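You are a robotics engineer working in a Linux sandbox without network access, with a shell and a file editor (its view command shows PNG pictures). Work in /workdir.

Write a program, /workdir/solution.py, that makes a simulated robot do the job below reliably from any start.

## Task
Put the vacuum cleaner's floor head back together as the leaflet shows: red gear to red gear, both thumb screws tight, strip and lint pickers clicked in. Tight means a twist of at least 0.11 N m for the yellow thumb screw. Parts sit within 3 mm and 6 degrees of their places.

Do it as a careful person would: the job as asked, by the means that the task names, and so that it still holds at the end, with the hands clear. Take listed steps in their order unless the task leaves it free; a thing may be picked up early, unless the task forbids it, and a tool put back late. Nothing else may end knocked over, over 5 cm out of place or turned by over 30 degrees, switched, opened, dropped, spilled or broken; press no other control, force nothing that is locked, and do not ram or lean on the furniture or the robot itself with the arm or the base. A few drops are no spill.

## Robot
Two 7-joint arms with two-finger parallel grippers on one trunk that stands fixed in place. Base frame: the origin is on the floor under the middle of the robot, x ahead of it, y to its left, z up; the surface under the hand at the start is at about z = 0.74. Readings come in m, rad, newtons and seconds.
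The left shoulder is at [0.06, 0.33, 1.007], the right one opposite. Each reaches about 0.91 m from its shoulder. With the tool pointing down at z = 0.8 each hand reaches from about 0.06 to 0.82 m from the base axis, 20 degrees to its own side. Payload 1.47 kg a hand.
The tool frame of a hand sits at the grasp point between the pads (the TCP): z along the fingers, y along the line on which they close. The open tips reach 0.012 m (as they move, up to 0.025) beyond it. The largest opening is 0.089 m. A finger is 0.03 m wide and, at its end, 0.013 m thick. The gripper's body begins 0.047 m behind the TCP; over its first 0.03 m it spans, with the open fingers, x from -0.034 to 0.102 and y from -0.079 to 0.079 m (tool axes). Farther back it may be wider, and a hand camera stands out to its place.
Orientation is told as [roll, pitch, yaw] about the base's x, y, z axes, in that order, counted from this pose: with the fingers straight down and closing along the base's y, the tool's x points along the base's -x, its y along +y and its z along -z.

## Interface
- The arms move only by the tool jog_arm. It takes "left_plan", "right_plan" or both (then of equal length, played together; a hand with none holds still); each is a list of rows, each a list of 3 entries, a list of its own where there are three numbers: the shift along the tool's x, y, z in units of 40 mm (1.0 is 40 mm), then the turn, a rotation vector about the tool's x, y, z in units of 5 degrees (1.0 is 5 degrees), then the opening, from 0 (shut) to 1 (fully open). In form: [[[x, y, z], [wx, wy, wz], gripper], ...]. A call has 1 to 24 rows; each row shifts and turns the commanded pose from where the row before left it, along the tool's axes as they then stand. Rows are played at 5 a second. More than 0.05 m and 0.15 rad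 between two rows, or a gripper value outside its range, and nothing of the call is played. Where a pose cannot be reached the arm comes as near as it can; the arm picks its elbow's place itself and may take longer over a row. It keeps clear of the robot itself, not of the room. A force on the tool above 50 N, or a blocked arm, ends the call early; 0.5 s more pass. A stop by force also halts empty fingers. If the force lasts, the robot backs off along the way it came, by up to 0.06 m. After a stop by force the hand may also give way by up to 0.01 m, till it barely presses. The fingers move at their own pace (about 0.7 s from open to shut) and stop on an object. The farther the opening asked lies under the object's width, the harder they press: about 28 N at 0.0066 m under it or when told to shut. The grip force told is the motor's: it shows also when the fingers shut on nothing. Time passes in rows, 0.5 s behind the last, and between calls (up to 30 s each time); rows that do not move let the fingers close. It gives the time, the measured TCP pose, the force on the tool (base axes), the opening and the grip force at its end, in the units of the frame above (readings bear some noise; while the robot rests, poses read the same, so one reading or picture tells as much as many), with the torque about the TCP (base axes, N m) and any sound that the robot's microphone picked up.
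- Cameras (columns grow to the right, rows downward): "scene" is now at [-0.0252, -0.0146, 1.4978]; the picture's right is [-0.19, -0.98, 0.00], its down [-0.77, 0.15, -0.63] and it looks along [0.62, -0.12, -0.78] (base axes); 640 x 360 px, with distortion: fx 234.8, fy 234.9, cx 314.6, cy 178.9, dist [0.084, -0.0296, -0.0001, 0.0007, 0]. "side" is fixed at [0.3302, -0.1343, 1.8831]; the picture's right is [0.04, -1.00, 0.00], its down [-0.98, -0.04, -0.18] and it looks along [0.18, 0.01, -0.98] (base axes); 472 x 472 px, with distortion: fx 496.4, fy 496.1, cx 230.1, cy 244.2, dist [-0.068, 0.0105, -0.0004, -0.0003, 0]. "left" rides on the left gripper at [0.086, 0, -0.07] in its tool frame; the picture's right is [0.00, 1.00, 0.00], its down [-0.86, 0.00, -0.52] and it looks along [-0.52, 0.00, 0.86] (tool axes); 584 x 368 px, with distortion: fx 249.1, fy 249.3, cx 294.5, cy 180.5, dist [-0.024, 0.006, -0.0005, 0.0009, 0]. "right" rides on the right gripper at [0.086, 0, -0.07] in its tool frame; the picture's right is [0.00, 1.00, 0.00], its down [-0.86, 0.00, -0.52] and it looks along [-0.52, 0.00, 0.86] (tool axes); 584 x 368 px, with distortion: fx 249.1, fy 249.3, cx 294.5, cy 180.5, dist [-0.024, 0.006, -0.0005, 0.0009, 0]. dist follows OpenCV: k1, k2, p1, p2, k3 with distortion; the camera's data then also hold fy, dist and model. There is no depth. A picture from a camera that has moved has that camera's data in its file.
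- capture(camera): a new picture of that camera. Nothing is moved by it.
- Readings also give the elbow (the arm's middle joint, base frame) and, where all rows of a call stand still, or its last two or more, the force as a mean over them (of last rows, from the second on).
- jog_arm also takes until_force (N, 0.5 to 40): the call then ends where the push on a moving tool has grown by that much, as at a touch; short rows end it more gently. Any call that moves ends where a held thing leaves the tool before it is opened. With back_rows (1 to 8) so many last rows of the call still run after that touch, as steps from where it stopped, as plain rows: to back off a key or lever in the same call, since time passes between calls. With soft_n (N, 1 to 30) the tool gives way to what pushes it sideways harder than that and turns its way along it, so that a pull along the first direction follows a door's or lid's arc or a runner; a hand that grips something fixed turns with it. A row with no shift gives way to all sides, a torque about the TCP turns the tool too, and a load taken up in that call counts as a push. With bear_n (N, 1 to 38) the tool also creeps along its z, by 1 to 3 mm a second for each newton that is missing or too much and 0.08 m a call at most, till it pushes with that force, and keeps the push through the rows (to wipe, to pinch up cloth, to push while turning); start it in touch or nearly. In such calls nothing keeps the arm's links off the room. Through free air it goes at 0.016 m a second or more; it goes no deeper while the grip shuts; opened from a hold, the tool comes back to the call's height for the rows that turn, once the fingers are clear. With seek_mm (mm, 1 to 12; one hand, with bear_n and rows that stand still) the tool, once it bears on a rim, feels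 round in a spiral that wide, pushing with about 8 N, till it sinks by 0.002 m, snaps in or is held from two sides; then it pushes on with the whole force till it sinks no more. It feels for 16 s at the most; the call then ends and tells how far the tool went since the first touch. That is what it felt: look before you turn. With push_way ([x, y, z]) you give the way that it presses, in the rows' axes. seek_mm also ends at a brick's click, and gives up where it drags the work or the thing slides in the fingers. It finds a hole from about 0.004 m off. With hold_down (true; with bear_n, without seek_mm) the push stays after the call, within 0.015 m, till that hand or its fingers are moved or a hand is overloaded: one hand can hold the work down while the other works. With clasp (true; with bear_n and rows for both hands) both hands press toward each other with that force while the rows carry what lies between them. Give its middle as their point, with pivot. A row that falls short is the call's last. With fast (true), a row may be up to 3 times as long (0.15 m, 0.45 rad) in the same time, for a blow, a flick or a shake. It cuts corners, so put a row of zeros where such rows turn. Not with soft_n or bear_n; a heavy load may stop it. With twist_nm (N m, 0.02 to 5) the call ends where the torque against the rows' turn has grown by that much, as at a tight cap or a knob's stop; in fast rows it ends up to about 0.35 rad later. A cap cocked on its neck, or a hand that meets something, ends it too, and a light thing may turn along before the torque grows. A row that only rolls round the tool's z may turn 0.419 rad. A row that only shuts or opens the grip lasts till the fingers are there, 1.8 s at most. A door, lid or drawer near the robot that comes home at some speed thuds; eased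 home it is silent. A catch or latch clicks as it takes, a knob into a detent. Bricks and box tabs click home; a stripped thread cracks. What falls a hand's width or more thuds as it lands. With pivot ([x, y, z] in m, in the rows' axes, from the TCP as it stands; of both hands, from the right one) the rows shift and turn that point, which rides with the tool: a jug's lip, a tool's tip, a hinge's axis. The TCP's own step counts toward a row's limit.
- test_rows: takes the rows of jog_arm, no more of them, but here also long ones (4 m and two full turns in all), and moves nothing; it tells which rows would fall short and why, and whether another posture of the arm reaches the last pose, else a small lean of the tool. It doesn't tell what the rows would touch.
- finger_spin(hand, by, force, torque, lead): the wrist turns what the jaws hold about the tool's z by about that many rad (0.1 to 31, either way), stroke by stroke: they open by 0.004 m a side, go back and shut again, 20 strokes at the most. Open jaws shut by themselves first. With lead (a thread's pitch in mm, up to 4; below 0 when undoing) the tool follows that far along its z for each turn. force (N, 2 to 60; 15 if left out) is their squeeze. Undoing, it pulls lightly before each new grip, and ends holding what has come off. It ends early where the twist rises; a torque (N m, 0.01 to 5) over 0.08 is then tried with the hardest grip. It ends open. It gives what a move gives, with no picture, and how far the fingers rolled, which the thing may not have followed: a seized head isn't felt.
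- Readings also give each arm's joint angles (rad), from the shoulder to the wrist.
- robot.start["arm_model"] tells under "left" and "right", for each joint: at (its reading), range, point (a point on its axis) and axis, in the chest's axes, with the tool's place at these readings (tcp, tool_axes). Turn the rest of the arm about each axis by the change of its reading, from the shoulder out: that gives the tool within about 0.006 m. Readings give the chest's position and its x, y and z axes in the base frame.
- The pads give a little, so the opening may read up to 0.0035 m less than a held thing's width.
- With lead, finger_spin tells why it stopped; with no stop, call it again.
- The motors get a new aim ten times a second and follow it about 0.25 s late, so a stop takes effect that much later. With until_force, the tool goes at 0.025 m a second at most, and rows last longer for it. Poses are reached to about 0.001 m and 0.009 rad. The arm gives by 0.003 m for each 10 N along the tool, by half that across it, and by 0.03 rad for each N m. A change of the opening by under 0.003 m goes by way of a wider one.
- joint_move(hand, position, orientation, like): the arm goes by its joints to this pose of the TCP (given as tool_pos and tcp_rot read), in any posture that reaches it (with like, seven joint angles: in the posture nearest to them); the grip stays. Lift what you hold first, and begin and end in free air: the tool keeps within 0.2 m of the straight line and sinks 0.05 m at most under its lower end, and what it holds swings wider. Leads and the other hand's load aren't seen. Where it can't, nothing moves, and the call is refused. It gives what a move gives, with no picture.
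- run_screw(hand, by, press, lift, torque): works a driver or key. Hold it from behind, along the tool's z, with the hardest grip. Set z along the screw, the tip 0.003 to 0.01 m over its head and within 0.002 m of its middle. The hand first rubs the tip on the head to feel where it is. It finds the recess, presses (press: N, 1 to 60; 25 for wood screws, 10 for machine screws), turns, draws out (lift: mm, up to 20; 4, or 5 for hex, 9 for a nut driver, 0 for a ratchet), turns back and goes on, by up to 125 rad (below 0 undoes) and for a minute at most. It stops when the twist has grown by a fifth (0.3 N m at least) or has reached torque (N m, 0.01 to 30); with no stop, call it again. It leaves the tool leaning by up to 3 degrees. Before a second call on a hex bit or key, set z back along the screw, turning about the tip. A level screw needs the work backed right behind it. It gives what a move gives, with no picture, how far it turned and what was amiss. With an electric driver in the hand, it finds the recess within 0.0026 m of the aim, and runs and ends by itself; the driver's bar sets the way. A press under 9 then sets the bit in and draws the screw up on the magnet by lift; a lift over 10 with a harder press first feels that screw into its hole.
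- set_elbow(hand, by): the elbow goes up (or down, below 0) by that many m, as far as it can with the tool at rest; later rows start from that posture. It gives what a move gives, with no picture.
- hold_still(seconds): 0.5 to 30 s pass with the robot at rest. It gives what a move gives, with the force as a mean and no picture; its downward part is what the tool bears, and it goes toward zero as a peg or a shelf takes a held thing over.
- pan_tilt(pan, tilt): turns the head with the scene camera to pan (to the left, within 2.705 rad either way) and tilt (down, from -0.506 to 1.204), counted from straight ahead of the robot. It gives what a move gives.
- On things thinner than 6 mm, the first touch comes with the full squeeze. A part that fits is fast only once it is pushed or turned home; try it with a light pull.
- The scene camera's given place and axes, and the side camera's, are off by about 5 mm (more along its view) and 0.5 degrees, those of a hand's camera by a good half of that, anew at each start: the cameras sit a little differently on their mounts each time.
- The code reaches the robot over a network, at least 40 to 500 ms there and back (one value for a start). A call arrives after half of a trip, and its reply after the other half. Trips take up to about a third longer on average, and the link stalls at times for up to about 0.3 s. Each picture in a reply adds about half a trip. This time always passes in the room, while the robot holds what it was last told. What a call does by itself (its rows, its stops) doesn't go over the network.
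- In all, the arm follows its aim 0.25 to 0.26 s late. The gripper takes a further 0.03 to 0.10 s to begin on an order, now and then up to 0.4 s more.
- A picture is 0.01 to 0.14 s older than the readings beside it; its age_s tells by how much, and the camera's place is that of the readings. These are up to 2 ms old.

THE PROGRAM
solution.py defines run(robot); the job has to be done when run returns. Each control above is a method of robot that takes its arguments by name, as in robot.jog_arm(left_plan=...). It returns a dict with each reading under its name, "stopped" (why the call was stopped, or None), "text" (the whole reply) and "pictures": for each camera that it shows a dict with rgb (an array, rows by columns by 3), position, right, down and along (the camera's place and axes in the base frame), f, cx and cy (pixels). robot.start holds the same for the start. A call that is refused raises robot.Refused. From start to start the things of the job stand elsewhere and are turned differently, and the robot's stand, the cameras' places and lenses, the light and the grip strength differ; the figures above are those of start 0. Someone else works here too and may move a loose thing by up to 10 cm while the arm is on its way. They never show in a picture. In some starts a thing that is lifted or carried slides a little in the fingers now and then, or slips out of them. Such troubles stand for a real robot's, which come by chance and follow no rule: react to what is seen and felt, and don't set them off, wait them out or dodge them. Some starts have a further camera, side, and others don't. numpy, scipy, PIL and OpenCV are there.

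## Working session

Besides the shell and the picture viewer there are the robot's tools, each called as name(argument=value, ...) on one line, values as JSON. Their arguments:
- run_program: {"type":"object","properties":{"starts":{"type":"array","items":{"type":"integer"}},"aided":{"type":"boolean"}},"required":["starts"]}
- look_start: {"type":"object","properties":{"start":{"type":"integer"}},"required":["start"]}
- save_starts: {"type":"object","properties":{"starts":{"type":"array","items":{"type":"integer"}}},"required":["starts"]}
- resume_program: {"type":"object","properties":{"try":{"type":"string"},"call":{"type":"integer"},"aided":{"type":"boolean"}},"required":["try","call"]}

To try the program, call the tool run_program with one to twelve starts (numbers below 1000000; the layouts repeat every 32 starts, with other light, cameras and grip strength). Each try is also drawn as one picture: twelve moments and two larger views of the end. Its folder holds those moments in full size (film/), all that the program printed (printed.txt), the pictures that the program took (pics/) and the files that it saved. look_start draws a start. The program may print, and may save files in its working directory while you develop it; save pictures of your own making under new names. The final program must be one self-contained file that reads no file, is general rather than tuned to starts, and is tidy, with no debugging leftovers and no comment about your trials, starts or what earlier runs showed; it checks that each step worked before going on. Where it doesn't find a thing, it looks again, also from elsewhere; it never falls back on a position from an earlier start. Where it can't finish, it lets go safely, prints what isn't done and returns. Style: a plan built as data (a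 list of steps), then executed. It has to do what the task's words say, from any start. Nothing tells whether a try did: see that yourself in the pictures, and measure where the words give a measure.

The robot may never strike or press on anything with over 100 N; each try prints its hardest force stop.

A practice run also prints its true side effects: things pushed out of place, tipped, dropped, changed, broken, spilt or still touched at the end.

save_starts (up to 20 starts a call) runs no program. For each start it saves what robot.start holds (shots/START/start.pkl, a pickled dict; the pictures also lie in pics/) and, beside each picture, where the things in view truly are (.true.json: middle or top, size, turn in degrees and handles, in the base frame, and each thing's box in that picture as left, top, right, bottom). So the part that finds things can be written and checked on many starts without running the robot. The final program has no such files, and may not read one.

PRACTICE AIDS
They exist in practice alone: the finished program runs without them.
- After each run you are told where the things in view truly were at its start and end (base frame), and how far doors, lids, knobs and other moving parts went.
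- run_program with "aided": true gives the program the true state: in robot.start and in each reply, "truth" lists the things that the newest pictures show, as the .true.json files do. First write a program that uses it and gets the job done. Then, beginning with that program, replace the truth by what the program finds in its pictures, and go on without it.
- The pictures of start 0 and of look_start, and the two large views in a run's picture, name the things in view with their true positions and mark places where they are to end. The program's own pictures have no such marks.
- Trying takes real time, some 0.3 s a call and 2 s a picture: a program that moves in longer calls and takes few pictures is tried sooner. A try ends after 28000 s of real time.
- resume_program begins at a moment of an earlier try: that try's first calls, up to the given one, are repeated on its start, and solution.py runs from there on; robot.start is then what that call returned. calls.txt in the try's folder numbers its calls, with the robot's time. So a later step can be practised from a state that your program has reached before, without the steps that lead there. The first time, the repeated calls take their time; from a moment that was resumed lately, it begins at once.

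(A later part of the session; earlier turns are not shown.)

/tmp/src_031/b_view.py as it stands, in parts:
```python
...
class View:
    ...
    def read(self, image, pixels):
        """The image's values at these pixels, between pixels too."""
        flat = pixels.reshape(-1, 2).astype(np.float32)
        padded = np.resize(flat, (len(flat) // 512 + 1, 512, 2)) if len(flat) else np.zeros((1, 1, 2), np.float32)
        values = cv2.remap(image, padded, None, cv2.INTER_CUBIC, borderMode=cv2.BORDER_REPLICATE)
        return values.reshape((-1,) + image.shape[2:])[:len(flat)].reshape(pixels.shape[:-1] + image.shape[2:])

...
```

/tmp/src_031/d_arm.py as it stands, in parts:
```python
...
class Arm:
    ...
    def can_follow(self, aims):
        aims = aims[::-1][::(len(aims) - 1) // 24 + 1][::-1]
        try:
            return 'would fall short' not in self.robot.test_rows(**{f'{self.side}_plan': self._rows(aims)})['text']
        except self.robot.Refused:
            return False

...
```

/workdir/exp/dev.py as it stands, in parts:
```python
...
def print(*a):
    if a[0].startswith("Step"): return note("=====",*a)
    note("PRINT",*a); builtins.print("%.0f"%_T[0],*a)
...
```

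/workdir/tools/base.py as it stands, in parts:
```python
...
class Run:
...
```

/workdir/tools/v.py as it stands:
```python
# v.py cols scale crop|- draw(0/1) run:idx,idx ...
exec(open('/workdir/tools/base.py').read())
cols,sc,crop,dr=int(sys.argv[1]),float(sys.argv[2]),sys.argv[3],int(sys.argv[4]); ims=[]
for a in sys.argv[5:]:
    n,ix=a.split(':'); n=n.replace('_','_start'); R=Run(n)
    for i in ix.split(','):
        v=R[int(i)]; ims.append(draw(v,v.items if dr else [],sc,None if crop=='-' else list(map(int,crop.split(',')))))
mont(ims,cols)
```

View /workdir/runs/032_start140/film.png

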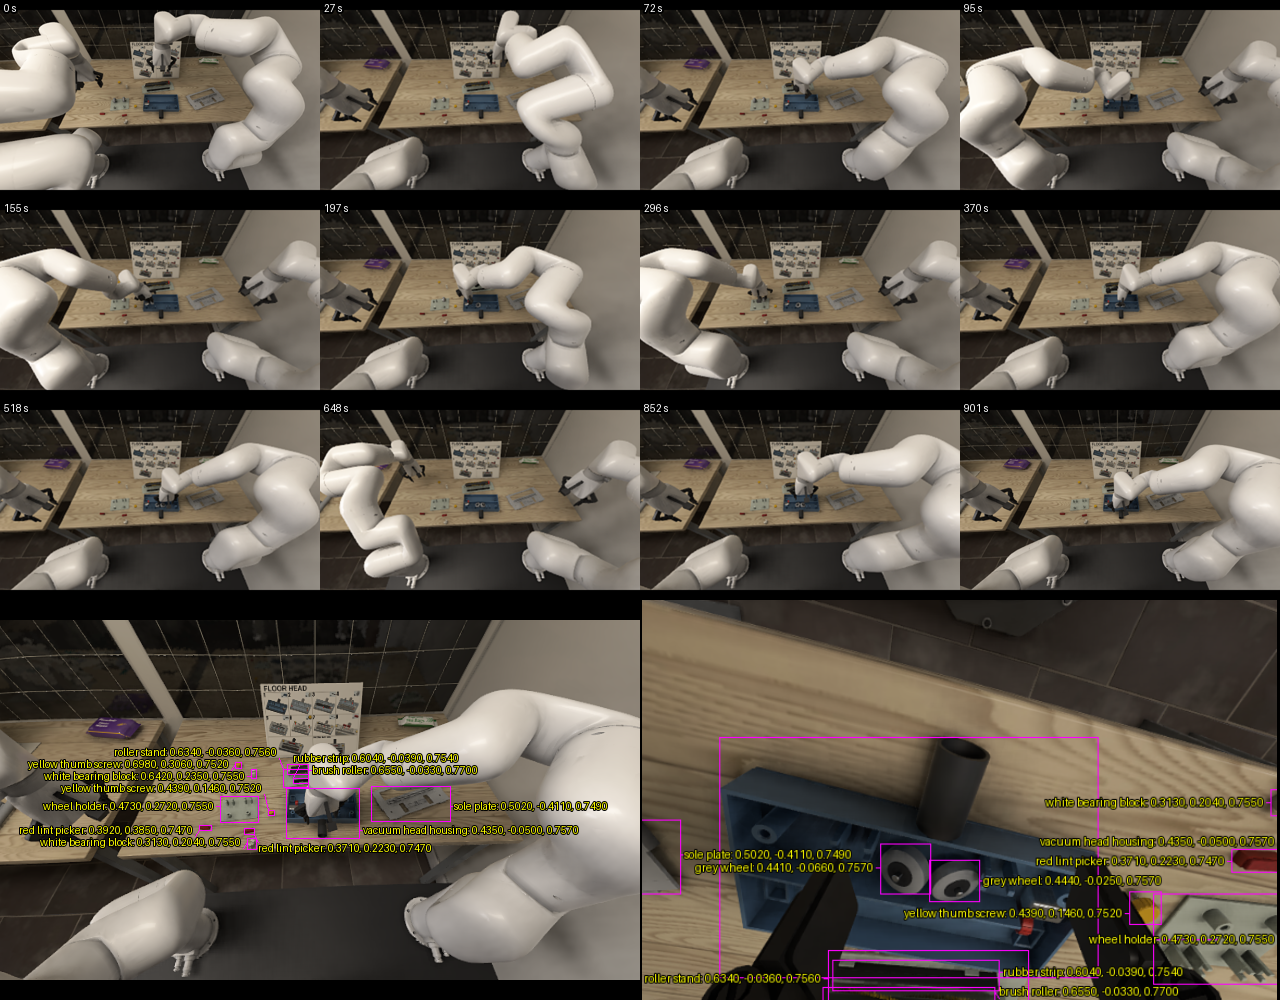

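```bash
cd /workdir; awk '$2>660 && $2<750' runs/032_start140/calls.txt | awk '{printf "%s:%s ",$2,$4} END{print ""}' | sed 's/jog_arm/J/g; s/test_rows/t/g'; python3 - <<'E'
exec(open('/workdir/tools/base.py').read())
R=Run('032_start140')
for i in range(60,76): print(i,R.L[i]['side'],R.L[i]['t'],np.round(R.L[i]['tcp'][:3,3]*1e3),np.round(R.L[i]['tcp'][:3,2],2))
E
python3 tools/v.py 3 0.7 - 0 032_140:68,69,70,71,72,73,74,62,64; cat src/d_arm.py | sed -n 1,60p | grep -n "REACH\|def \|^[A-Z]" ; grep -n "def drawn_in" -A14 src/d_arm.py; grep -n "def overreach" -A8 src/d_arm.py
```

```text
661.7:J 662.7:J 664.2:set_elbow 665.2:J 665.3:capture 669.6:t 675.0:J 676.6:J 676.8:t 678.4:J 679.2:J 680.1:set_elbow 681.2:J 681.3:capture 681.6:t 683.5:J 684.3:J 685.3:J 685.4:capture 685.8:t 687.8:J 688.0:t 690.0:J 690.2:t 695.3:J 695.4:t 697.3:J 697.4:t 699.7:J 699.9:t 705.4:J 707.0:J 708.6:joint_move 708.7:t 714.0:J 715.2:J 716.1:set_elbow 717.1:J 717.3:capture 717.5:t 722.9:J 724.1:J 724.9:J 725.9:J 726.0:capture 726.4:t 728.0:J 729.0:J 730.1:J 730.2:capture 730.4:t 733.9:J 735.1:J 736.1:J 736.2:capture 736.5:t 741.1:J 742.1:J 743.3:set_elbow 744.3:J 744.4:capture 748.8:t 
60 right 602.0 [ 692. -392.  908.] [-0.21  0.18 -0.96]
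61 left 611.2 [697. 316. 912.] [-0.23 -0.16 -0.96]
62 left 615.3 [765. 254. 818.] [-0.02 -0.01 -1.  ]
63 left 630.1 [765. 244. 817.] [-0.    0.06 -1.  ]
64 left 641.2 [772. 250. 818.] [ 0.01  0.06 -1.  ]
65 left 650.8 [676. 450. 820.] [-0.01 -0.01 -1.  ]
66 left 656.7 [661. 458. 818.] [ 0.13 -0.1  -0.99]
67 left 665.2 [676. 443. 820.] [-0.02  0.05 -1.  ]
68 right 681.2 [ 340. -636.  908.] [-0.04  0.28 -0.96]
69 right 685.3 [ 537. -634.  910.] [-0.1   0.26 -0.96]
70 right 717.1 [ 321. -729.  814.] [ 0.14 -0.33 -0.93]
71 right 725.9 [ 641. -592.  910.] [-0.14  0.24 -0.96]
72 right 730.1 [ 749. -492.  818.] [-0.01  0.01 -1.  ]
73 right 736.1 [ 778. -504.  817.] [ 0.12  0.1  -0.99]
74 right 744.3 [ 753. -484.  820.] [-0.02 -0.06 -1.  ]
75 right 761.2 [446. -66. 824.] [-0.02  0.   -1.  ]
13:def attempt(action, *arguments):
23:WRIST_BEHIND, WRIST_ASIDE, ARM_LENGTH = 0.247, 0.076, 0.640
24:GIVE = np.array([0.15, 0.15, 0.3]) * MM   # how far the arm yields to a newton, along the tool's axes
27:def tool_pose(position, yaw=0.0, pitch=0.0, roll=0.0):
32:def yaw_and_lean(T):
39:def backed(T, millimetres):
47:    def __init__(self, robot, side):
122:    def drawn_in(self, T):
123-        """The pose, drawn level toward the shoulder as far as the reach demands."""
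124-        inward = (self.shoulder - T[:3, 3]) * (1, 1, 0)
125-        for _ in range(4):
126-            T = moved(T, inward / np.linalg.norm(inward) * max(self.overreach(T), 0))
127-        return T
128-
129-    def wrist_spins(self, goal):
130-        """The two changes of yaw that lead to the goal, each with its bother, the lesser first."""
131-        change = wrap(yaw_and_lean(goal)[0] - yaw_and_lean(self.aim)[0])
132-        here, there = (np.degrees(np.arctan2(*(T[:3, 3] - self.shoulder)[1::-1])) for T in (self.aim, goal))
133-        model = self.robot.start['arm_model'][self.side]
134-        sense = np.sign(np.dot(model['axis'][6], model['tool_axes'][2]))
135-        low, high = np.degrees(model['range'][6])
136-        joint = self.joints[6] - (low + high) / 2
116:    def overreach(self, T):
117-        """By how much (m) the wrist would be too far from the shoulder."""
118-        flange = T[:3, 3] - WRIST_BEHIND * T[:3, 2] - self.shoulder
119-        axial = flange @ T[:3, 2]
120-        return np.hypot(axial, np.linalg.norm(flange - axial * T[:3, 2]) - WRIST_ASIDE) - ARM_LENGTH
121-
122-    def drawn_in(self, T):
123-        """The pose, drawn level toward the shoulder as far as the reach demands."""
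124-        inward = (self.shoulder - T[:3, 3]) * (1, 1, 0)
```

```bash
cd /workdir && cat mk.sh && wc -l src/* && cat src/z_run.py && grep -n "by_the_tyre" -A28 src/g_plan.py | head -120
```

```text
#!/bin/bash
# mk.sh [final] [extra.py]
cd /workdir
if [ "$1" = final ]; then cat src/[a-z]_*.py | grep -v '#dev$' > solution.py
else cat src/[a-z]_*.py exp/dev.py $1 > solution.py; fi
(cd /tmp; python3 -c "exec(open('/workdir/solution.py').read())"); date
   229 src/a_geom.py
   171 src/b_view.py
   120 src/c_parts.py
   242 src/d_arm.py
   118 src/e_fit.py
   176 src/f_find.py
   146 src/f_finf.py
   163 src/g_plan.py
   435 src/h_bench.py
   548 src/i_work.py
    68 src/z_run.py
  2416 total


# ------------------------------------------------------------------ the plan

def pair(x, y, z):
    return [shift(side * x, y, z) for side in SIDES]


PATIENCE = 6000.0   # s for one step
ON_PLATE = 27.0 + DECK
BLOCKS_IN = Seating(BLOCK, pair(*SOCKET, FLOOR), 11.2, 7, [(0, 0, 29.7)], False)
ROLLER_IN = Seating(ROLLER, [shift(0, SOCKET[1], 28.5)], 10.4, 4, [(-75, 0, 14.7), (75, 0, 14.7)], False)
WHEELS_IN = Seating(WHEEL, pair(*FORKS, 30.2), 14.8, 3, [(0, 0, 19.9)], False)
PLATE_ON = Seating(PLATE, [shift(z=27)], 15.0, 3, [(-88, CHANNEL, 17.7), (88, CHANNEL, 17.7)], False)
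SCREWS_IN = Seating(SCREW, pair(*BOSS, ON_PLATE - 9), 9.0, 4, [], False)
STRIP_IN = Seating(STRIP, [shift(0, CHANNEL, ON_PLATE)], 7.7, 0, [(-60, 0, 17.6), (60, 0, 17.6)], True)
PICKERS_IN = Seating(PICKER, pair(*POCKET, ON_PLATE), 3.0, 0, [(0, 0, 14)], True)
PLAN = [   # what, how, and with which figures, in the leaflet's order
    ('find the parts', survey, []),
    ('bearing blocks into their sockets', build_in, [BLOCKS_IN]),
    ('roller into the blocks, red gear to red gear', build_in, [ROLLER_IN]),
    ('wheels into their forks', build_in, [WHEELS_IN]),
    ('sole plate onto the housing', build_in, [PLATE_ON]),
    ('thumb screws in and tight', tighten, [SCREWS_IN, 0.17]),
    ('strip clicked into its channel', build_in, [STRIP_IN]),
    ('lint pickers clicked into their pockets', build_in, [PICKERS_IN])]


def free_hands(bench):
    for arm in bench.arms:
        any(attempt(way, bench, arm) for way in (put_away, put_away, let_down))


def recover(bench):
    """After trouble the hands are freed, and the housing is found again."""
    free_hands(bench)
    if any(arm.load for arm in bench.arms):
        raise Stuck('a hand cannot be freed')
    bench.vouched = bool(bench.all(HOUSING)) and bench.find_housing()


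def carry_out(bench, action, figures):
    """Whether a step got done, at the first attempt or a later one."""
    bench.deadline = bench.time + PATIENCE
    try:
        for _ in range(16):
            if attempt(action, bench, *figures):
                return True
            attempt(recover, bench)
    except Stuck as reason:
        print(f'  {reason}')
    return False


def run(robot):
    bench = Bench(robot)
    dev_start(bench)  #dev
    for number, (title, action, figures) in enumerate(PLAN):
        print(f'Step {number + 1}: {title}')
        if not carry_out(bench, action, figures):
            free_hands(bench)
            print('Not done:', '; '.join(step[0] for step in PLAN[number:]))
            break
    else:
        print('The floor head is together.')
    for arm in bench.arms:
        attempt(bench.park, arm)
    dev_end(bench)  #dev
47:def by_the_tyre(height, cost):
48-    """Pinches of a wheel's top, for one that stands among walls; the pads right a wheel that leans."""
49-    return [grasp._replace(cost=grasp.cost + abs(angle) / 8, rock=turn(y=angle) @ shift(-17 * np.sin(np.radians(angle))))
50-            for angle in (0, 14, -14, 27, -27, 40, -40)
51-            for grasp in grasps((0, 0, height), 11, 3, (90,), [0], (0, 7, -7), cost)]
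52-
53-
54-SLIDES = (0, 3, -3, 7, -7)
55-GRASPS = {
56-    BLOCK.name: (grasps((0, 0, 25), 23.7, 4.3, slides=SLIDES) + grasps((0, 0, 26.5), 23.7, 3, slides=SLIDES, cost=1)
57-                 + grasps((0, 0, 24), 13.8, 5, (90, 270), slides=SLIDES, cost=2)),
58-    ROLLER.name: (off_centre(42, 0, 0, 29.5, 5) + off_centre(15, 0, 0, 29.5, 5, 2)
59-                  + off_centre(42, 0, 0, 29.5, 2.5, 2) + off_centre(86, 0, 0, 29.5, 2.5, 6)
60-                  + rocked(off_centre(42, 0, 0, 29.5, 4), shift(y=1.8), 3)),
61-    WHEEL.name: (grasps((0, 0, 9), 14.5, 3, (90,), [0]) + grasps((0, 0, 11), 14.5, 2.5, (90,), [0], cost=2)
62:                 + by_the_tyre(15, 6) + by_the_tyre(17, 8)),
63-    PLATE.name: off_centre(45, CHANNEL, 14.5, 11.5, 3.3) + off_centre(20, CHANNEL, 14.5, 11.5, 3.3, 2),
64-    SCREW.name: grasps((0, 0, 19.5), 22.4, 3.5, [0], slides=(0, 5, -5)),
65-    STRIP.name: (off_centre(25, 0, 14.5, 4, 3.7) + off_centre(0, 0, 14.5, 4, 3.7, 2)
66-                 + rocked(off_centre(25, 0, 14.5, 4, 3.7), turn(x=9), 3)),
67-    PICKER.name: (grasps((0, 0, 8), 11.8, 3.3, slides=(0, 7, -7)) + grasps((0, 0, 9), 11.8, 1, slides=SLIDES, cost=1.5)
68-                  + grasps((0, 0, 8), 33.6, 3.3, (90, 270), slides=SLIDES, cost=2))}
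69-GRASPS_IF_FALLEN = {
70-    BLOCK.name: (all_round((22, 15, 8), 23.7, 'y', (5, 2)) + all_round((22, 15, 8), 13.8, 'x', (5, 2))
71-                 + all_round([15], 29.4, 'z', (4, 1), 7.0)),
72-    WHEEL.name: (all_round([0], 39.8, 'y', (6, 3))
73-                 + [grasp._replace(tool=turn(y=90) @ grasp.tool)   # by the axle
74-                    for grasp in grasps((0, 0, 11), 5.8, 2.6, [0], [0], (0, 5, -5, 10, -10), 9.0)]),
75-    SCREW.name: (all_round([19], 22.4, 'y', (4, 2)) + all_round([15], 22.4, 'y', (4, 2.5), 5.0)
76-                 + clear_of(SCREW, all_round([4], 5.6, 'y', [3.5], 9.0))),
77-    PICKER.name: (all_round([6], 33.6, 'x', (3.5, 1.5)) + all_round([6], 11.8, 'y', (3.5, 1.5), 7.0)
78-                  + all_round([7.2], 13.6, 'z', (3.5, 1.5), 7.0))}
79-BY_THE_EDGES = [Grasp(shift(-distance, 0, 8.8) @ turn(x=90) @ shift(z=tip_reach(17.6) - inset) @ TOOL_DOWN,
80-                      17.6, (5 - inset) / 2 + abs(distance - 60) / 20, np.eye(4))
81-                for distance in (60, 75, 45, 30) for inset in (3.5, 0.3)]   # of a strip that lies flat
82-FINGER_TIPS = (grasps((0, 0, 0), 0, 0, [0], [0], (0, 7, -7, 12, -12))
83-               + [tip for side in SIDES for tip in grasps((0, 0, 0), 0, 0, [0], side * np.array((15, 25, 35, 45)),
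84-                                                          (-side * 14, -side * 18), cost=2)])
85-
86-
87-def lean_of(tool):
88-    return np.degrees(np.arccos(np.clip(-tool[2, 2], -1, 1)))
89-
90-
```

```bash
cd /workdir && cat src/h_bench.py
```

```text
# ------------------------------------------------------------------ the bench and what lies on it

TABLE = 0.74
LADEN, UNLADEN = (13.0, 25.0), (38.0, 85.0)   # mm to a row, and least height over the table
HEADROOM = 12.0                                # mm over the things
PARKING = {'left': tool_pose((0.28, 0.52, 1.0), 70), 'right': tool_pose((0.32, -0.50, 1.0), -70)}
PARKED_JOINTS = (-35, -40, 0, 140, 0, 80, -125)
OVERVIEWS = {     # x and y looked at, distance, slant
    'right': [(0.56, -0.50, 0.38, 12), (0.84, -0.17, 0.47, 45), (0.50, -0.12, 0.38, 12)],
    'left': [(0.52, 0.28, 0.30, 15), (0.72, 0.10, 0.30, 25), (0.40, 0.06, 0.30, 10)]}
MOUNT_VIEWS = [(40, 45), (130, 10), (260, 25), (80, 30), (310, 40), (180, 5)]   # yaw from the arm's line, slant
CLOSE_VIEWS = [(30, 30), (130, 22), (280, 28), (80, 35), (330, 35), (190, 10)]
FAR_VIEWS = [[(35, 15), (340, 25)], [(115, 20), (270, 20)]]
HUNTING_GROUND = [np.array([x, y, TABLE]) for x in (0.34, 0.54, 0.74) for y in (-0.64, -0.40, -0.16, 0.08, 0.32)]


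class Thing:
    """A thing on the bench; one that sits in a place made for it goes wherever its base goes."""

    def __init__(self, kind, where, base=None):
        self.kind, self.base = kind, base
        self.pose = where
        self.felt, self.sounds = False, ''   # whether a finger has tried its seat, and what it has sounded like

    @property
    def pose(self):
        return self.base.pose @ self.local if self.base else self.local

    @pose.setter
    def pose(self, where):
        self.local = inverse(self.base.pose) @ where if self.base else where

    @property
    def centre(self):
        return apply(self.pose, self.kind.shape.centre)

    @property
    def body(self):
        return self.kind.shape, self.pose


class Load:
    """A part in a hand; held is its pose in the tool frame, seen the same as the camera renders it."""

    def __init__(self, kind, width, held, origin):
        self.kind, self.width, self.origin = kind, width, origin
        self.held, self.seen, self.marks = held, held, None

    def _fit(self, view, reach, swing):
        found = fit([view], self.kind.shape, view.tool @ self.seen, (reach, 0.4, reach, 0.4, swing, 0.4),
                    frame=view.tool @ shift(z=20))
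        return Fit(inverse(view.tool) @ found.pose, found.score)

    def _support(self, view, seen):
        """How many of the edges in memory show where this pose puts them, from 0 to 1."""
        points, normals, offsets = self.marks
        pixels = view.project(apply(view.tool @ seen, points)) + offsets[:, None] * normals
        misses, strength = view.nearest_steps(pixels, normals, 1.8)
        return np.mean((strength > 0.04) * np.exp(-(misses / 0.6) ** 2))

    def memorise(self, view):
        """Learns how the part looks as it is held."""
        self.seen = self._fit(view, 2, 2).pose
        points, pixels, normals = view.edges(self.kind.shape, view.tool @ self.seen)
        offsets, strength = view.nearest_steps(pixels, normals, 1.8)
        strong = strength >= min(0.08, np.median(strength))
        self.marks = points[strong], normals[strong], offsets[strong]
        note('memorise', delta(self.seen, self.held))  #dev

    def follow(self, view):
        """Takes in how far the part has slid in the fingers."""
        now, score = self._fit(view, 5, 9)
        gain = self._support(view, now) - self._support(view, self.seen)
        note('follow', delta(now, self.seen), 'score %.2f gain %.2f of %.2f' % (score, gain, self._support(view, now)))  #dev
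        if score > LIKELY and gain > 0.08:
            self.held, self.seen = now @ inverse(self.seen) @ self.held, now
            self.memorise(view)


class Bench:
    """Knows where things are, looks for them, and moves the hands among them."""

    def __init__(self, robot):
        self.arms = [Arm(robot, 'right'), Arm(robot, 'left')]
        self.table = TABLE
        self.things, self.tight, self.overview = [], [], []
        self.span = (-np.inf, np.inf)   # how far the table surely reaches to the right and to the left
        self.vouched = False            # whether the housing was found again since the last part went in
        self.last_seen = {}             # where things of a missing kind were
        self.missed = []                # Things that a close look or a grasp did not bear out
        self.dragged = []               # where parts were drawn from, and which way
        self.deadline = np.inf          # the time by which the step in hand is given up

    @property
    def time(self):
        return max(arm.reply['t'] for arm in self.arms)

    def all(self, kind):
        return [thing for thing in self.things if thing.kind is kind]

    def missing(self, kind):
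        return kind.count - len(self.all(kind))

    def bodies(self, *left_out):
        return [thing.body for thing in self.things if thing not in left_out]

    @property
    def housing(self):
        return self.all(HOUSING)[0]

    def forget(self, thing):
        """Counts a thing as missing, with all that sits on it."""
        for one in [one for one in self.things if thing in (one, one.base)]:
            self.things.remove(one)
            self.last_seen[one.kind.name] = one.centre

    # -- moving

    def clearing(self, aim, carried, least):
        """The lowest height of a tool pose at which the carried shapes pass over the table and its things."""
        points = np.vstack([apply(aim @ held, shape.points[::3]) for shape, held in carried])
        below = np.full(len(points), self.table + least * MM)
        for shape, where in self.bodies(*self.all(LEAFLET)):
            back = inverse(where)
            over = crosses(apply(back, points * (1, 1, 0)), apply(back, where[:3, 3] + 100 * UP),
                           shape.centre, (shape.high - shape.low) / 2 + 15 * MM)
            below[over] = np.maximum(below[over], apply(where, shape.points[::5])[:, 2].max() + HEADROOM * MM)
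        return aim[2, 3] + (below - points[:, 2]).max()

    def _way(self, arm, goal, carried, spin, back):
        """Aims that lead to over the goal, no farther out than x = back, and those that descend to it."""
        step, least = LADEN if arm.load else UNLADEN
        first, second = (moved(T, (min(back - T[0, 3], 0), 0, 0)) for T in (arm.aim, goal))
        aims = ([arm.aim] + arm.line(arm.aim, first, step) + arm.line(first, second, step, spin)
                + arm.line(second, goal, step))
        heights = np.array([max(self.clearing(arm.drawn_in(T), carried, least), min(arm.aim[2, 3], goal[2, 3]))
                            for T in aims])
        heights[[0, -1]] = np.maximum(heights[[0, -1]], (arm.aim[2, 3], goal[2, 3]))
        rows = np.arange(len(aims))
        heights = (heights - 0.7 * step * MM * np.maximum(abs(rows - rows[:, None]) - 1, 0)).max(axis=1)
        aims = [arm.drawn_in(moved(T, UP * (height - T[2, 3]))) for T, height in zip(aims, heights)]
        return arm.line(arm.aim, aims[0], step) + aims[1:], arm.line(aims[-1], goal, 0.7 * step)

    def _route(self, arm, goal, opening, beyond):
        """Aims that lead over the things and past the leaflet to the goal, from where beyond is in reach."""
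        carried = arm.carried(opening)
        leaflets = [leaflet.body for leaflet in self.all(LEAFLET)]
        backs = [np.inf] + [where[0, 3] - room for _, where in leaflets for room in (0.13, 0.24)]
        for _, spin in arm.wrist_spins(goal):
            ways = functools.lru_cache(lambda back: self._way(arm, goal, carried, spin, back))
            for margin, back in itertools.product((12, 2), backs):
                across, descent = ways(back)
                if not any(touches(shape, T @ held, leaflets, margin) for T in across for shape, held in carried):
                    if arm.can_follow(across + descent + arm.line(goal, beyond) + [beyond]):
                        return across, descent
                    break
        arm.shunned.append(beyond)
        raise Trouble(f'the {arm.side} hand finds no way')

    def go(self, arm, goal, opening=None, beyond=None):
        """Brings a hand to the goal, while the other one waits aside."""
        for other in self.arms:
            if other is not arm:
                self.park(other)
        if arm.wound and not arm.load:
            self.park(arm)
        self.travel(arm, goal, opening, beyond)
        arm.raise_elbow()

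    def park(self, arm):
        parking = PARKING[arm.side]
        if not agree(arm.aim, parking, 30, 10):
            try:
                self.travel(arm, parking)
            except Trouble:
                arm.move(arm.drawn_in(moved(arm.aim, UP * max(parking[2, 3] - arm.aim[2, 3], 0))), 20, until_force=15)
        if arm.wound:
            arm.shunned = []
        if abs(arm.joints[2]) > 20 or not agree(arm.aim, parking, 30, 10):
            arm.swing(parking, PARKED_JOINTS)
        if not agree(arm.aim, parking, 150, 180):
            raise Trouble(f'the {arm.side} hand does not get out of the way')

    def travel(self, arm, goal, opening=None, beyond=None):
        goal = arm.drawn_in(goal)
        over, descent = self._route(arm, goal, opening or 0, goal if beyond is None else beyond)
        stopped = arm.play(over + descent if opening is None else over)
        if opening is not None and not stopped:
            arm.asked = opening
            stopped = arm.play(descent + [goal])
        if stopped or not agree(arm.pose, goal, 10, 4):
            raise Trouble(f'the {arm.side} hand was held up on its way: {stopped}')

    def glance(self, arm, target, distance, facing, slant):
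        """A view of the target; facing is the camera's yaw from the line that leads there from the shoulder."""
        bearing = np.degrees(np.arctan2(*(target - arm.shoulder)[1::-1]))
        yaw = bearing + facing * (1 if arm.side == 'left' else -1)
        goal = arm.drawn_in(viewpoint(target, distance, yaw, slant))
        goal[2, 3] = max(goal[2, 3], self.clearing(goal, arm.carried(FULL_OPENING), 55))
        self.go(arm, goal, FULL_OPENING)
        return arm.look()

    def glances(self, target, distance, sides):
        """Views of the target from those of the sides (facing and slant) that the nearer hand gets to."""
        arm = min(self.arms, key=lambda one: np.linalg.norm(target - one.shoulder)
                  + np.linalg.norm(target - one.aim[:3, 3]) / 5)
        for facing, slant in sides:
            try:
                yield self.glance(arm, target, distance, facing, slant)
            except Trouble:
                continue

    # -- looking

    def look_over(self, arm):
        views = []
        for x, y, distance, slant in OVERVIEWS[arm.side]:
            self.go(arm, viewpoint(np.array([x, y, self.table]), distance, 0, slant), FULL_OPENING)
            views.append(arm.look())
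        arm.lens.learn_wood(views, self.table)
        self.overview += views

    def calibrate(self, arm):
        """Learns how a hand's camera is mounted, and where the housing is, from three sides."""
        views = []
        for facing, slant in MOUNT_VIEWS:
            try:
                views.append(self.glance(arm, self.housing.pose[:3, 3] + 25 * MM * UP, 0.2, facing, slant))
            except Trouble:
                continue
            if len(views) >= 3:
                where, score = fit_mount(views[-3:], HOUSING.shape, self.housing.pose, (10, 10, 0, 0, 0, 3))
                note('mount', arm.side, show(arm.lens.mount), 'H', show(where), '%.2f' % score)  #dev
                if score > BEYOND_DOUBT - 0.03 * (len(views) - 3):
                    self.housing.pose = where
                    return
        arm.lens.mount = np.eye(4)
        self.forget(self.housing)
        raise Trouble('the housing does not show as expected')

    def spot(self, kind, views, area, least=SURE):
        """Adds those missing things of a kind that the views show upright. Returns whether all are known."""
        self._admit(self._in_nests(kind, views), LIKELY)
        if self.missing(kind) and kind is LEAFLET:
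            where, score = search_leaflet(views, self.table, self.bodies())
            self._admit([(score, Thing(kind, where))], LIKELY)
        elif self.missing(kind):
            fits = search(views, kind, self.table, area, self.bodies(), self.missing(kind))
            self._admit([(score, Thing(kind, where)) for where, score in fits], least)
        return not self.missing(kind)

    def _in_nests(self, kind, views):
        """Scores and Things for a kind's nests."""
        base_kind, nests = NESTS.get(kind.name, (None, []))
        spread, found = (5 if is_small(kind) else 8, 3, 0, 0, 0, 2), []
        for base, nest in itertools.product(self.all(base_kind), nests):
            where, score = recognise(views, kind, base.pose @ nest, spread, self.bodies(), base.pose @ nest)
            found.append((score * LIKELY / NESTED if kind is WHEEL else score, Thing(kind, where, base)))
        return found

    def _trust(self, score, thing):
        """A score, lowered for grasps that missed this pose, raised for a stand that shows where it did before."""
        kind = thing.kind
        misses = sum(other.kind is kind and same_pose(kind, thing.pose, other.pose, 8, 20) for other in self.missed)
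        again = kind.name not in PARTS and np.linalg.norm(thing.centre - self.last_seen.get(kind.name, 0)) < 5 * MM
        return score * 0.8 ** misses * (1.4 if again else 1.0)

    def _admit(self, candidates, least):
        """Adds the best of the candidates (scores and Things) that are missing. Returns one left in doubt, if any."""
        for score, thing in sorted(((self._trust(*one), one[1]) for one in candidates), key=lambda one: -one[0]):
            kind = thing.kind
            apart = all(np.linalg.norm(other.centre - thing.centre) > 11 * MM for other in self.all(kind))
            if self.missing(kind) and apart:
                if score > least or score > 0.2: note('admit' if score > least else 'doubt', kind.name, show(thing.pose), 'nest' * bool(thing.base), '%.2f' % score)  #dev
                if score > least:
                    self.things.append(thing)
                elif score > 0.25:
                    self.last_seen.setdefault(kind.name, thing.centre)
                    return thing
        return None

    def _inspect(self, kind, lead):
        """Scores and Things for a part near a lead, seen closely from three sides."""
        views = list(itertools.islice(self.glances(lead[:3, 3], 0.16 if is_small(kind) else 0.28, CLOSE_VIEWS), 3))
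        if len(views) < 2:
            return []
        note('inspect', kind.name, show(lead))  #dev
        nested = [(1.15 * score, thing) for score, thing in self._in_nests(kind, views)]
        fits = sorted(identify(views, kind, lead, self.table, self.bodies()), key=lambda found: -found.score)
        return nested + [(score, Thing(kind, where)) for where, score in fits]

    def _whereabouts(self, kind):
        return self.last_seen.get(kind.name, WORK_AREA[0]) * (1, 1, 0) + self.table * UP

    def _sweep(self, kind, sides):
        """Views from ever more places, each with its area, while a thing of the kind is missing.

        A stand that is made for the kind is checked on the way.
        """
        near, distance = self._whereabouts(kind), 0.27 if is_small(kind) or kind is HOLDER else 0.38
        base_kind, _ = NESTS.get(kind.name, (None, []))
        for target in [near] + sorted(HUNTING_GROUND, key=lambda target: np.linalg.norm(target - near)):
            for view in itertools.islice(self.glances(target, distance, sides), 1 if self.missing(kind) else 0):
                for base in self.all(base_kind):
                    if view.clear(apply(base.pose, base.kind.shape.points), self.bodies(base)).mean() > 0.5:
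                        self.confirm(base, view)
                if base_kind:
                    self.hunt(base_kind)
                yield view, (target, (0.8 * distance, 0.8 * distance))

    def _seek_upright(self, kind, sides):
        """Sweeps the bench for upright things; a stand is found with the parts that sit on it."""
        for view, area in self._sweep(kind, sides):
            if self.spot(kind, [view], area, BEYOND_DOUBT if is_small(kind) else SURE):
                for name in (name for name, (base_kind, _) in NESTS.items() if base_kind is kind):
                    self._admit(self._in_nests(PARTS[name], [view]), SURE)

    def _look_again(self, kind, candidates, least):
        """Inspects the best of the doubtful candidates anew, and follows it while it rolls. Returns the others."""
        doubted = self._admit(candidates, np.inf)
        for _ in range(4):
            if not doubted:
                break
            last = doubted.centre
            candidates = [one for one in candidates if np.linalg.norm(one[1].centre - last) > 20 * MM]
            doubted = self._admit(self._inspect(kind, pose(last) @ turn(z=yaw_of(doubted.pose))), least)
            if doubted and np.linalg.norm(doubted.centre - last) < 3 * MM:
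                break
        return candidates

    def _seek_lying(self, kind, sides, reach):
        """Sweeps the bench for parts in any pose: on bare wood, and within reach (m) of where one was last."""
        near, followed, candidates = self._whereabouts(kind), [], []
        for count, (view, area) in enumerate(self._sweep(kind, sides)):
            ranked = sorted(enumerate(leads(view, kind, self.table, area, self.things)),
                            key=lambda pair: pair[0] + np.linalg.norm(pair[1][0][:3, 3] - near) / 0.07)
            for lead, bare in [(lead, bare) for _, (lead, bare) in ranked
                               if lead[0, 3] > self.housing.pose[0, 3] - 0.14
                               and (bare or np.linalg.norm(lead[:3, 3] - near) < reach)][:3]:
                if self.missing(kind) and all(gap(lead, other)[0] > 20 for other in followed):
                    followed.append(lead)
                    found = self._inspect(kind, lead)
                    self._admit(found, SURE if bare else BEYOND_DOUBT)
                    candidates += found
            if count == 0:
                self._look_again(kind, candidates, SURE - 0.02)
        for _ in range(3):
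            candidates = self._look_again(kind, candidates, LIKELY + 0.04)

    def hunt(self, kind, untouched=False):
        """Looks till all things of a kind are known. Untouched parts are first looked for as standing upright."""
        if kind.name not in PARTS:
            for sides in [[(0, 45)]] * 2 if kind is LEAFLET else FAR_VIEWS:
                self._seek_upright(kind, sides)
        else:
            if untouched:
                self._seek_upright(kind, FAR_VIEWS[0])
            for sides, reach in zip(FAR_VIEWS * 2, (0.14, 0.14, np.inf, np.inf)):
                self._seek_lying(kind, sides, reach)
        if self.missing(kind):
            raise Stuck(f'no {kind.name} is to be found')

    def _refine(self, thing, view, least, hiding):
        """Whether the view shows a thing about where it is thought to be; if so, its pose is corrected."""
        reach = 16 if thing.kind is WHEEL and not thing.base else 9   # a loose wheel rarely keeps still
        swing, others = 10 if is_small(thing.kind) else 3, self.bodies(thing) + hiding
        near, wide = (recognise([view], thing.kind, thing.pose, spread, others, tint=1.0 if thing.base else 0.5)
                      for spread in ((1.5, 1.5, 0, 0, 0, swing / 2), (reach, reach, 0, 0, 0, swing)))
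        where, score = wide if wide.score > near.score + 0.08 else near
        note('confirm', thing.kind.name, delta(where, thing.pose, 1), '%.2f' % score, '(wide %.2f)' % wide.score)  #dev
        if score > (least if agree(where, thing.pose, 4, 8) else SURE):
            thing.pose = where
            return True
        return False

    def confirm(self, thing, view, hiding=()):
        """Refines a loose thing's pose, or forgets the thing if the view doesn't show it there."""
        base_stands = thing.base is not None and self._refine(thing.base, view, LIKELY, list(hiding))
        if self._refine(thing, view, NESTED if base_stands else LIKELY, list(hiding)):
            return True
        self.missed.append(Thing(thing.kind, thing.pose))
        self.forget(thing if base_stands or thing.base is None else thing.base)
        return False

    @property
    def outermost(self):
        """The housing, or the plate once that covers it."""
        return next((plate for plate in self.all(PLATE) if plate.base), self.housing)

    def _shift_housing(self, where):
        self.housing.pose = where @ inverse(self.outermost.pose) @ self.housing.pose

    def sight_housing(self, view, spread, hiding=()):
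        """Whether the view bears the housing out within the spread (mm); if so, its pose is corrected."""
        top = self.outermost
        where, score = fit([view], top.kind.shape, top.pose, (spread, spread, 0, 0, 0, spread / 3),
                           self.bodies(top) + list(hiding))
        note('housing', delta(where, top.pose, 1), '%.2f' % score)  #dev
        if score <= (LIKELY if agree(where, top.pose, 2.5, 1) else SURE):
            return False
        self._shift_housing(where)
        return True

    def find_housing(self):
        """Whether an empty hand's camera finds the housing again, where it was or nearby."""
        top = self.outermost
        for view in self.glances(top.pose[:3, 3], 0.3, CLOSE_VIEWS[:3]):
            if self.sight_housing(view, 9):
                return True
            for where, score in search([view], top.kind, top.pose[2, 3], (top.pose[:3, 3], (0.17, 0.17)), []):
                note('housing sought', delta(where, top.pose, 1), '%.2f' % score)  #dev
                if score > SURE:
                    self._shift_housing(where)
                    return True
        return False

    def check_housing(self, arm):
        """Looks where the housing is after an empty hand has touched it."""
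        if not self.sight_housing(arm.look(), 6):
            self.find_housing()

    def on_table(self, shape, where):
        """Whether a shape keeps behind the housing's front and between the outermost things of the survey."""
        x, y, _ = apply(where, shape.points[::10]).T
        return x.min() > self.housing.pose[0, 3] - 0.07 and self.span[0] < y.min() and y.max() < self.span[1]

    def free_spots(self, near):
        """Level poses on bare wood, no nearer to the table's edge than the housing; the nearest to a point first."""
        middle = self.housing.pose[:3, 3] + (0.1, 0, 0)
        grid = level_grid((middle, (0.11, 0.48)), self.table, 0.03).reshape(-1, 3)
        share, seen = shares_at(self.overview, 'wood', grid[:, None] + patch((-40, 0, 40), (-40, 0, 40), [0]))
        grid = grid[(share * seen).mean(axis=1) > 0.5]
        return [pose(point) for point in grid[np.argsort(np.linalg.norm(grid - near, axis=1))]]
```

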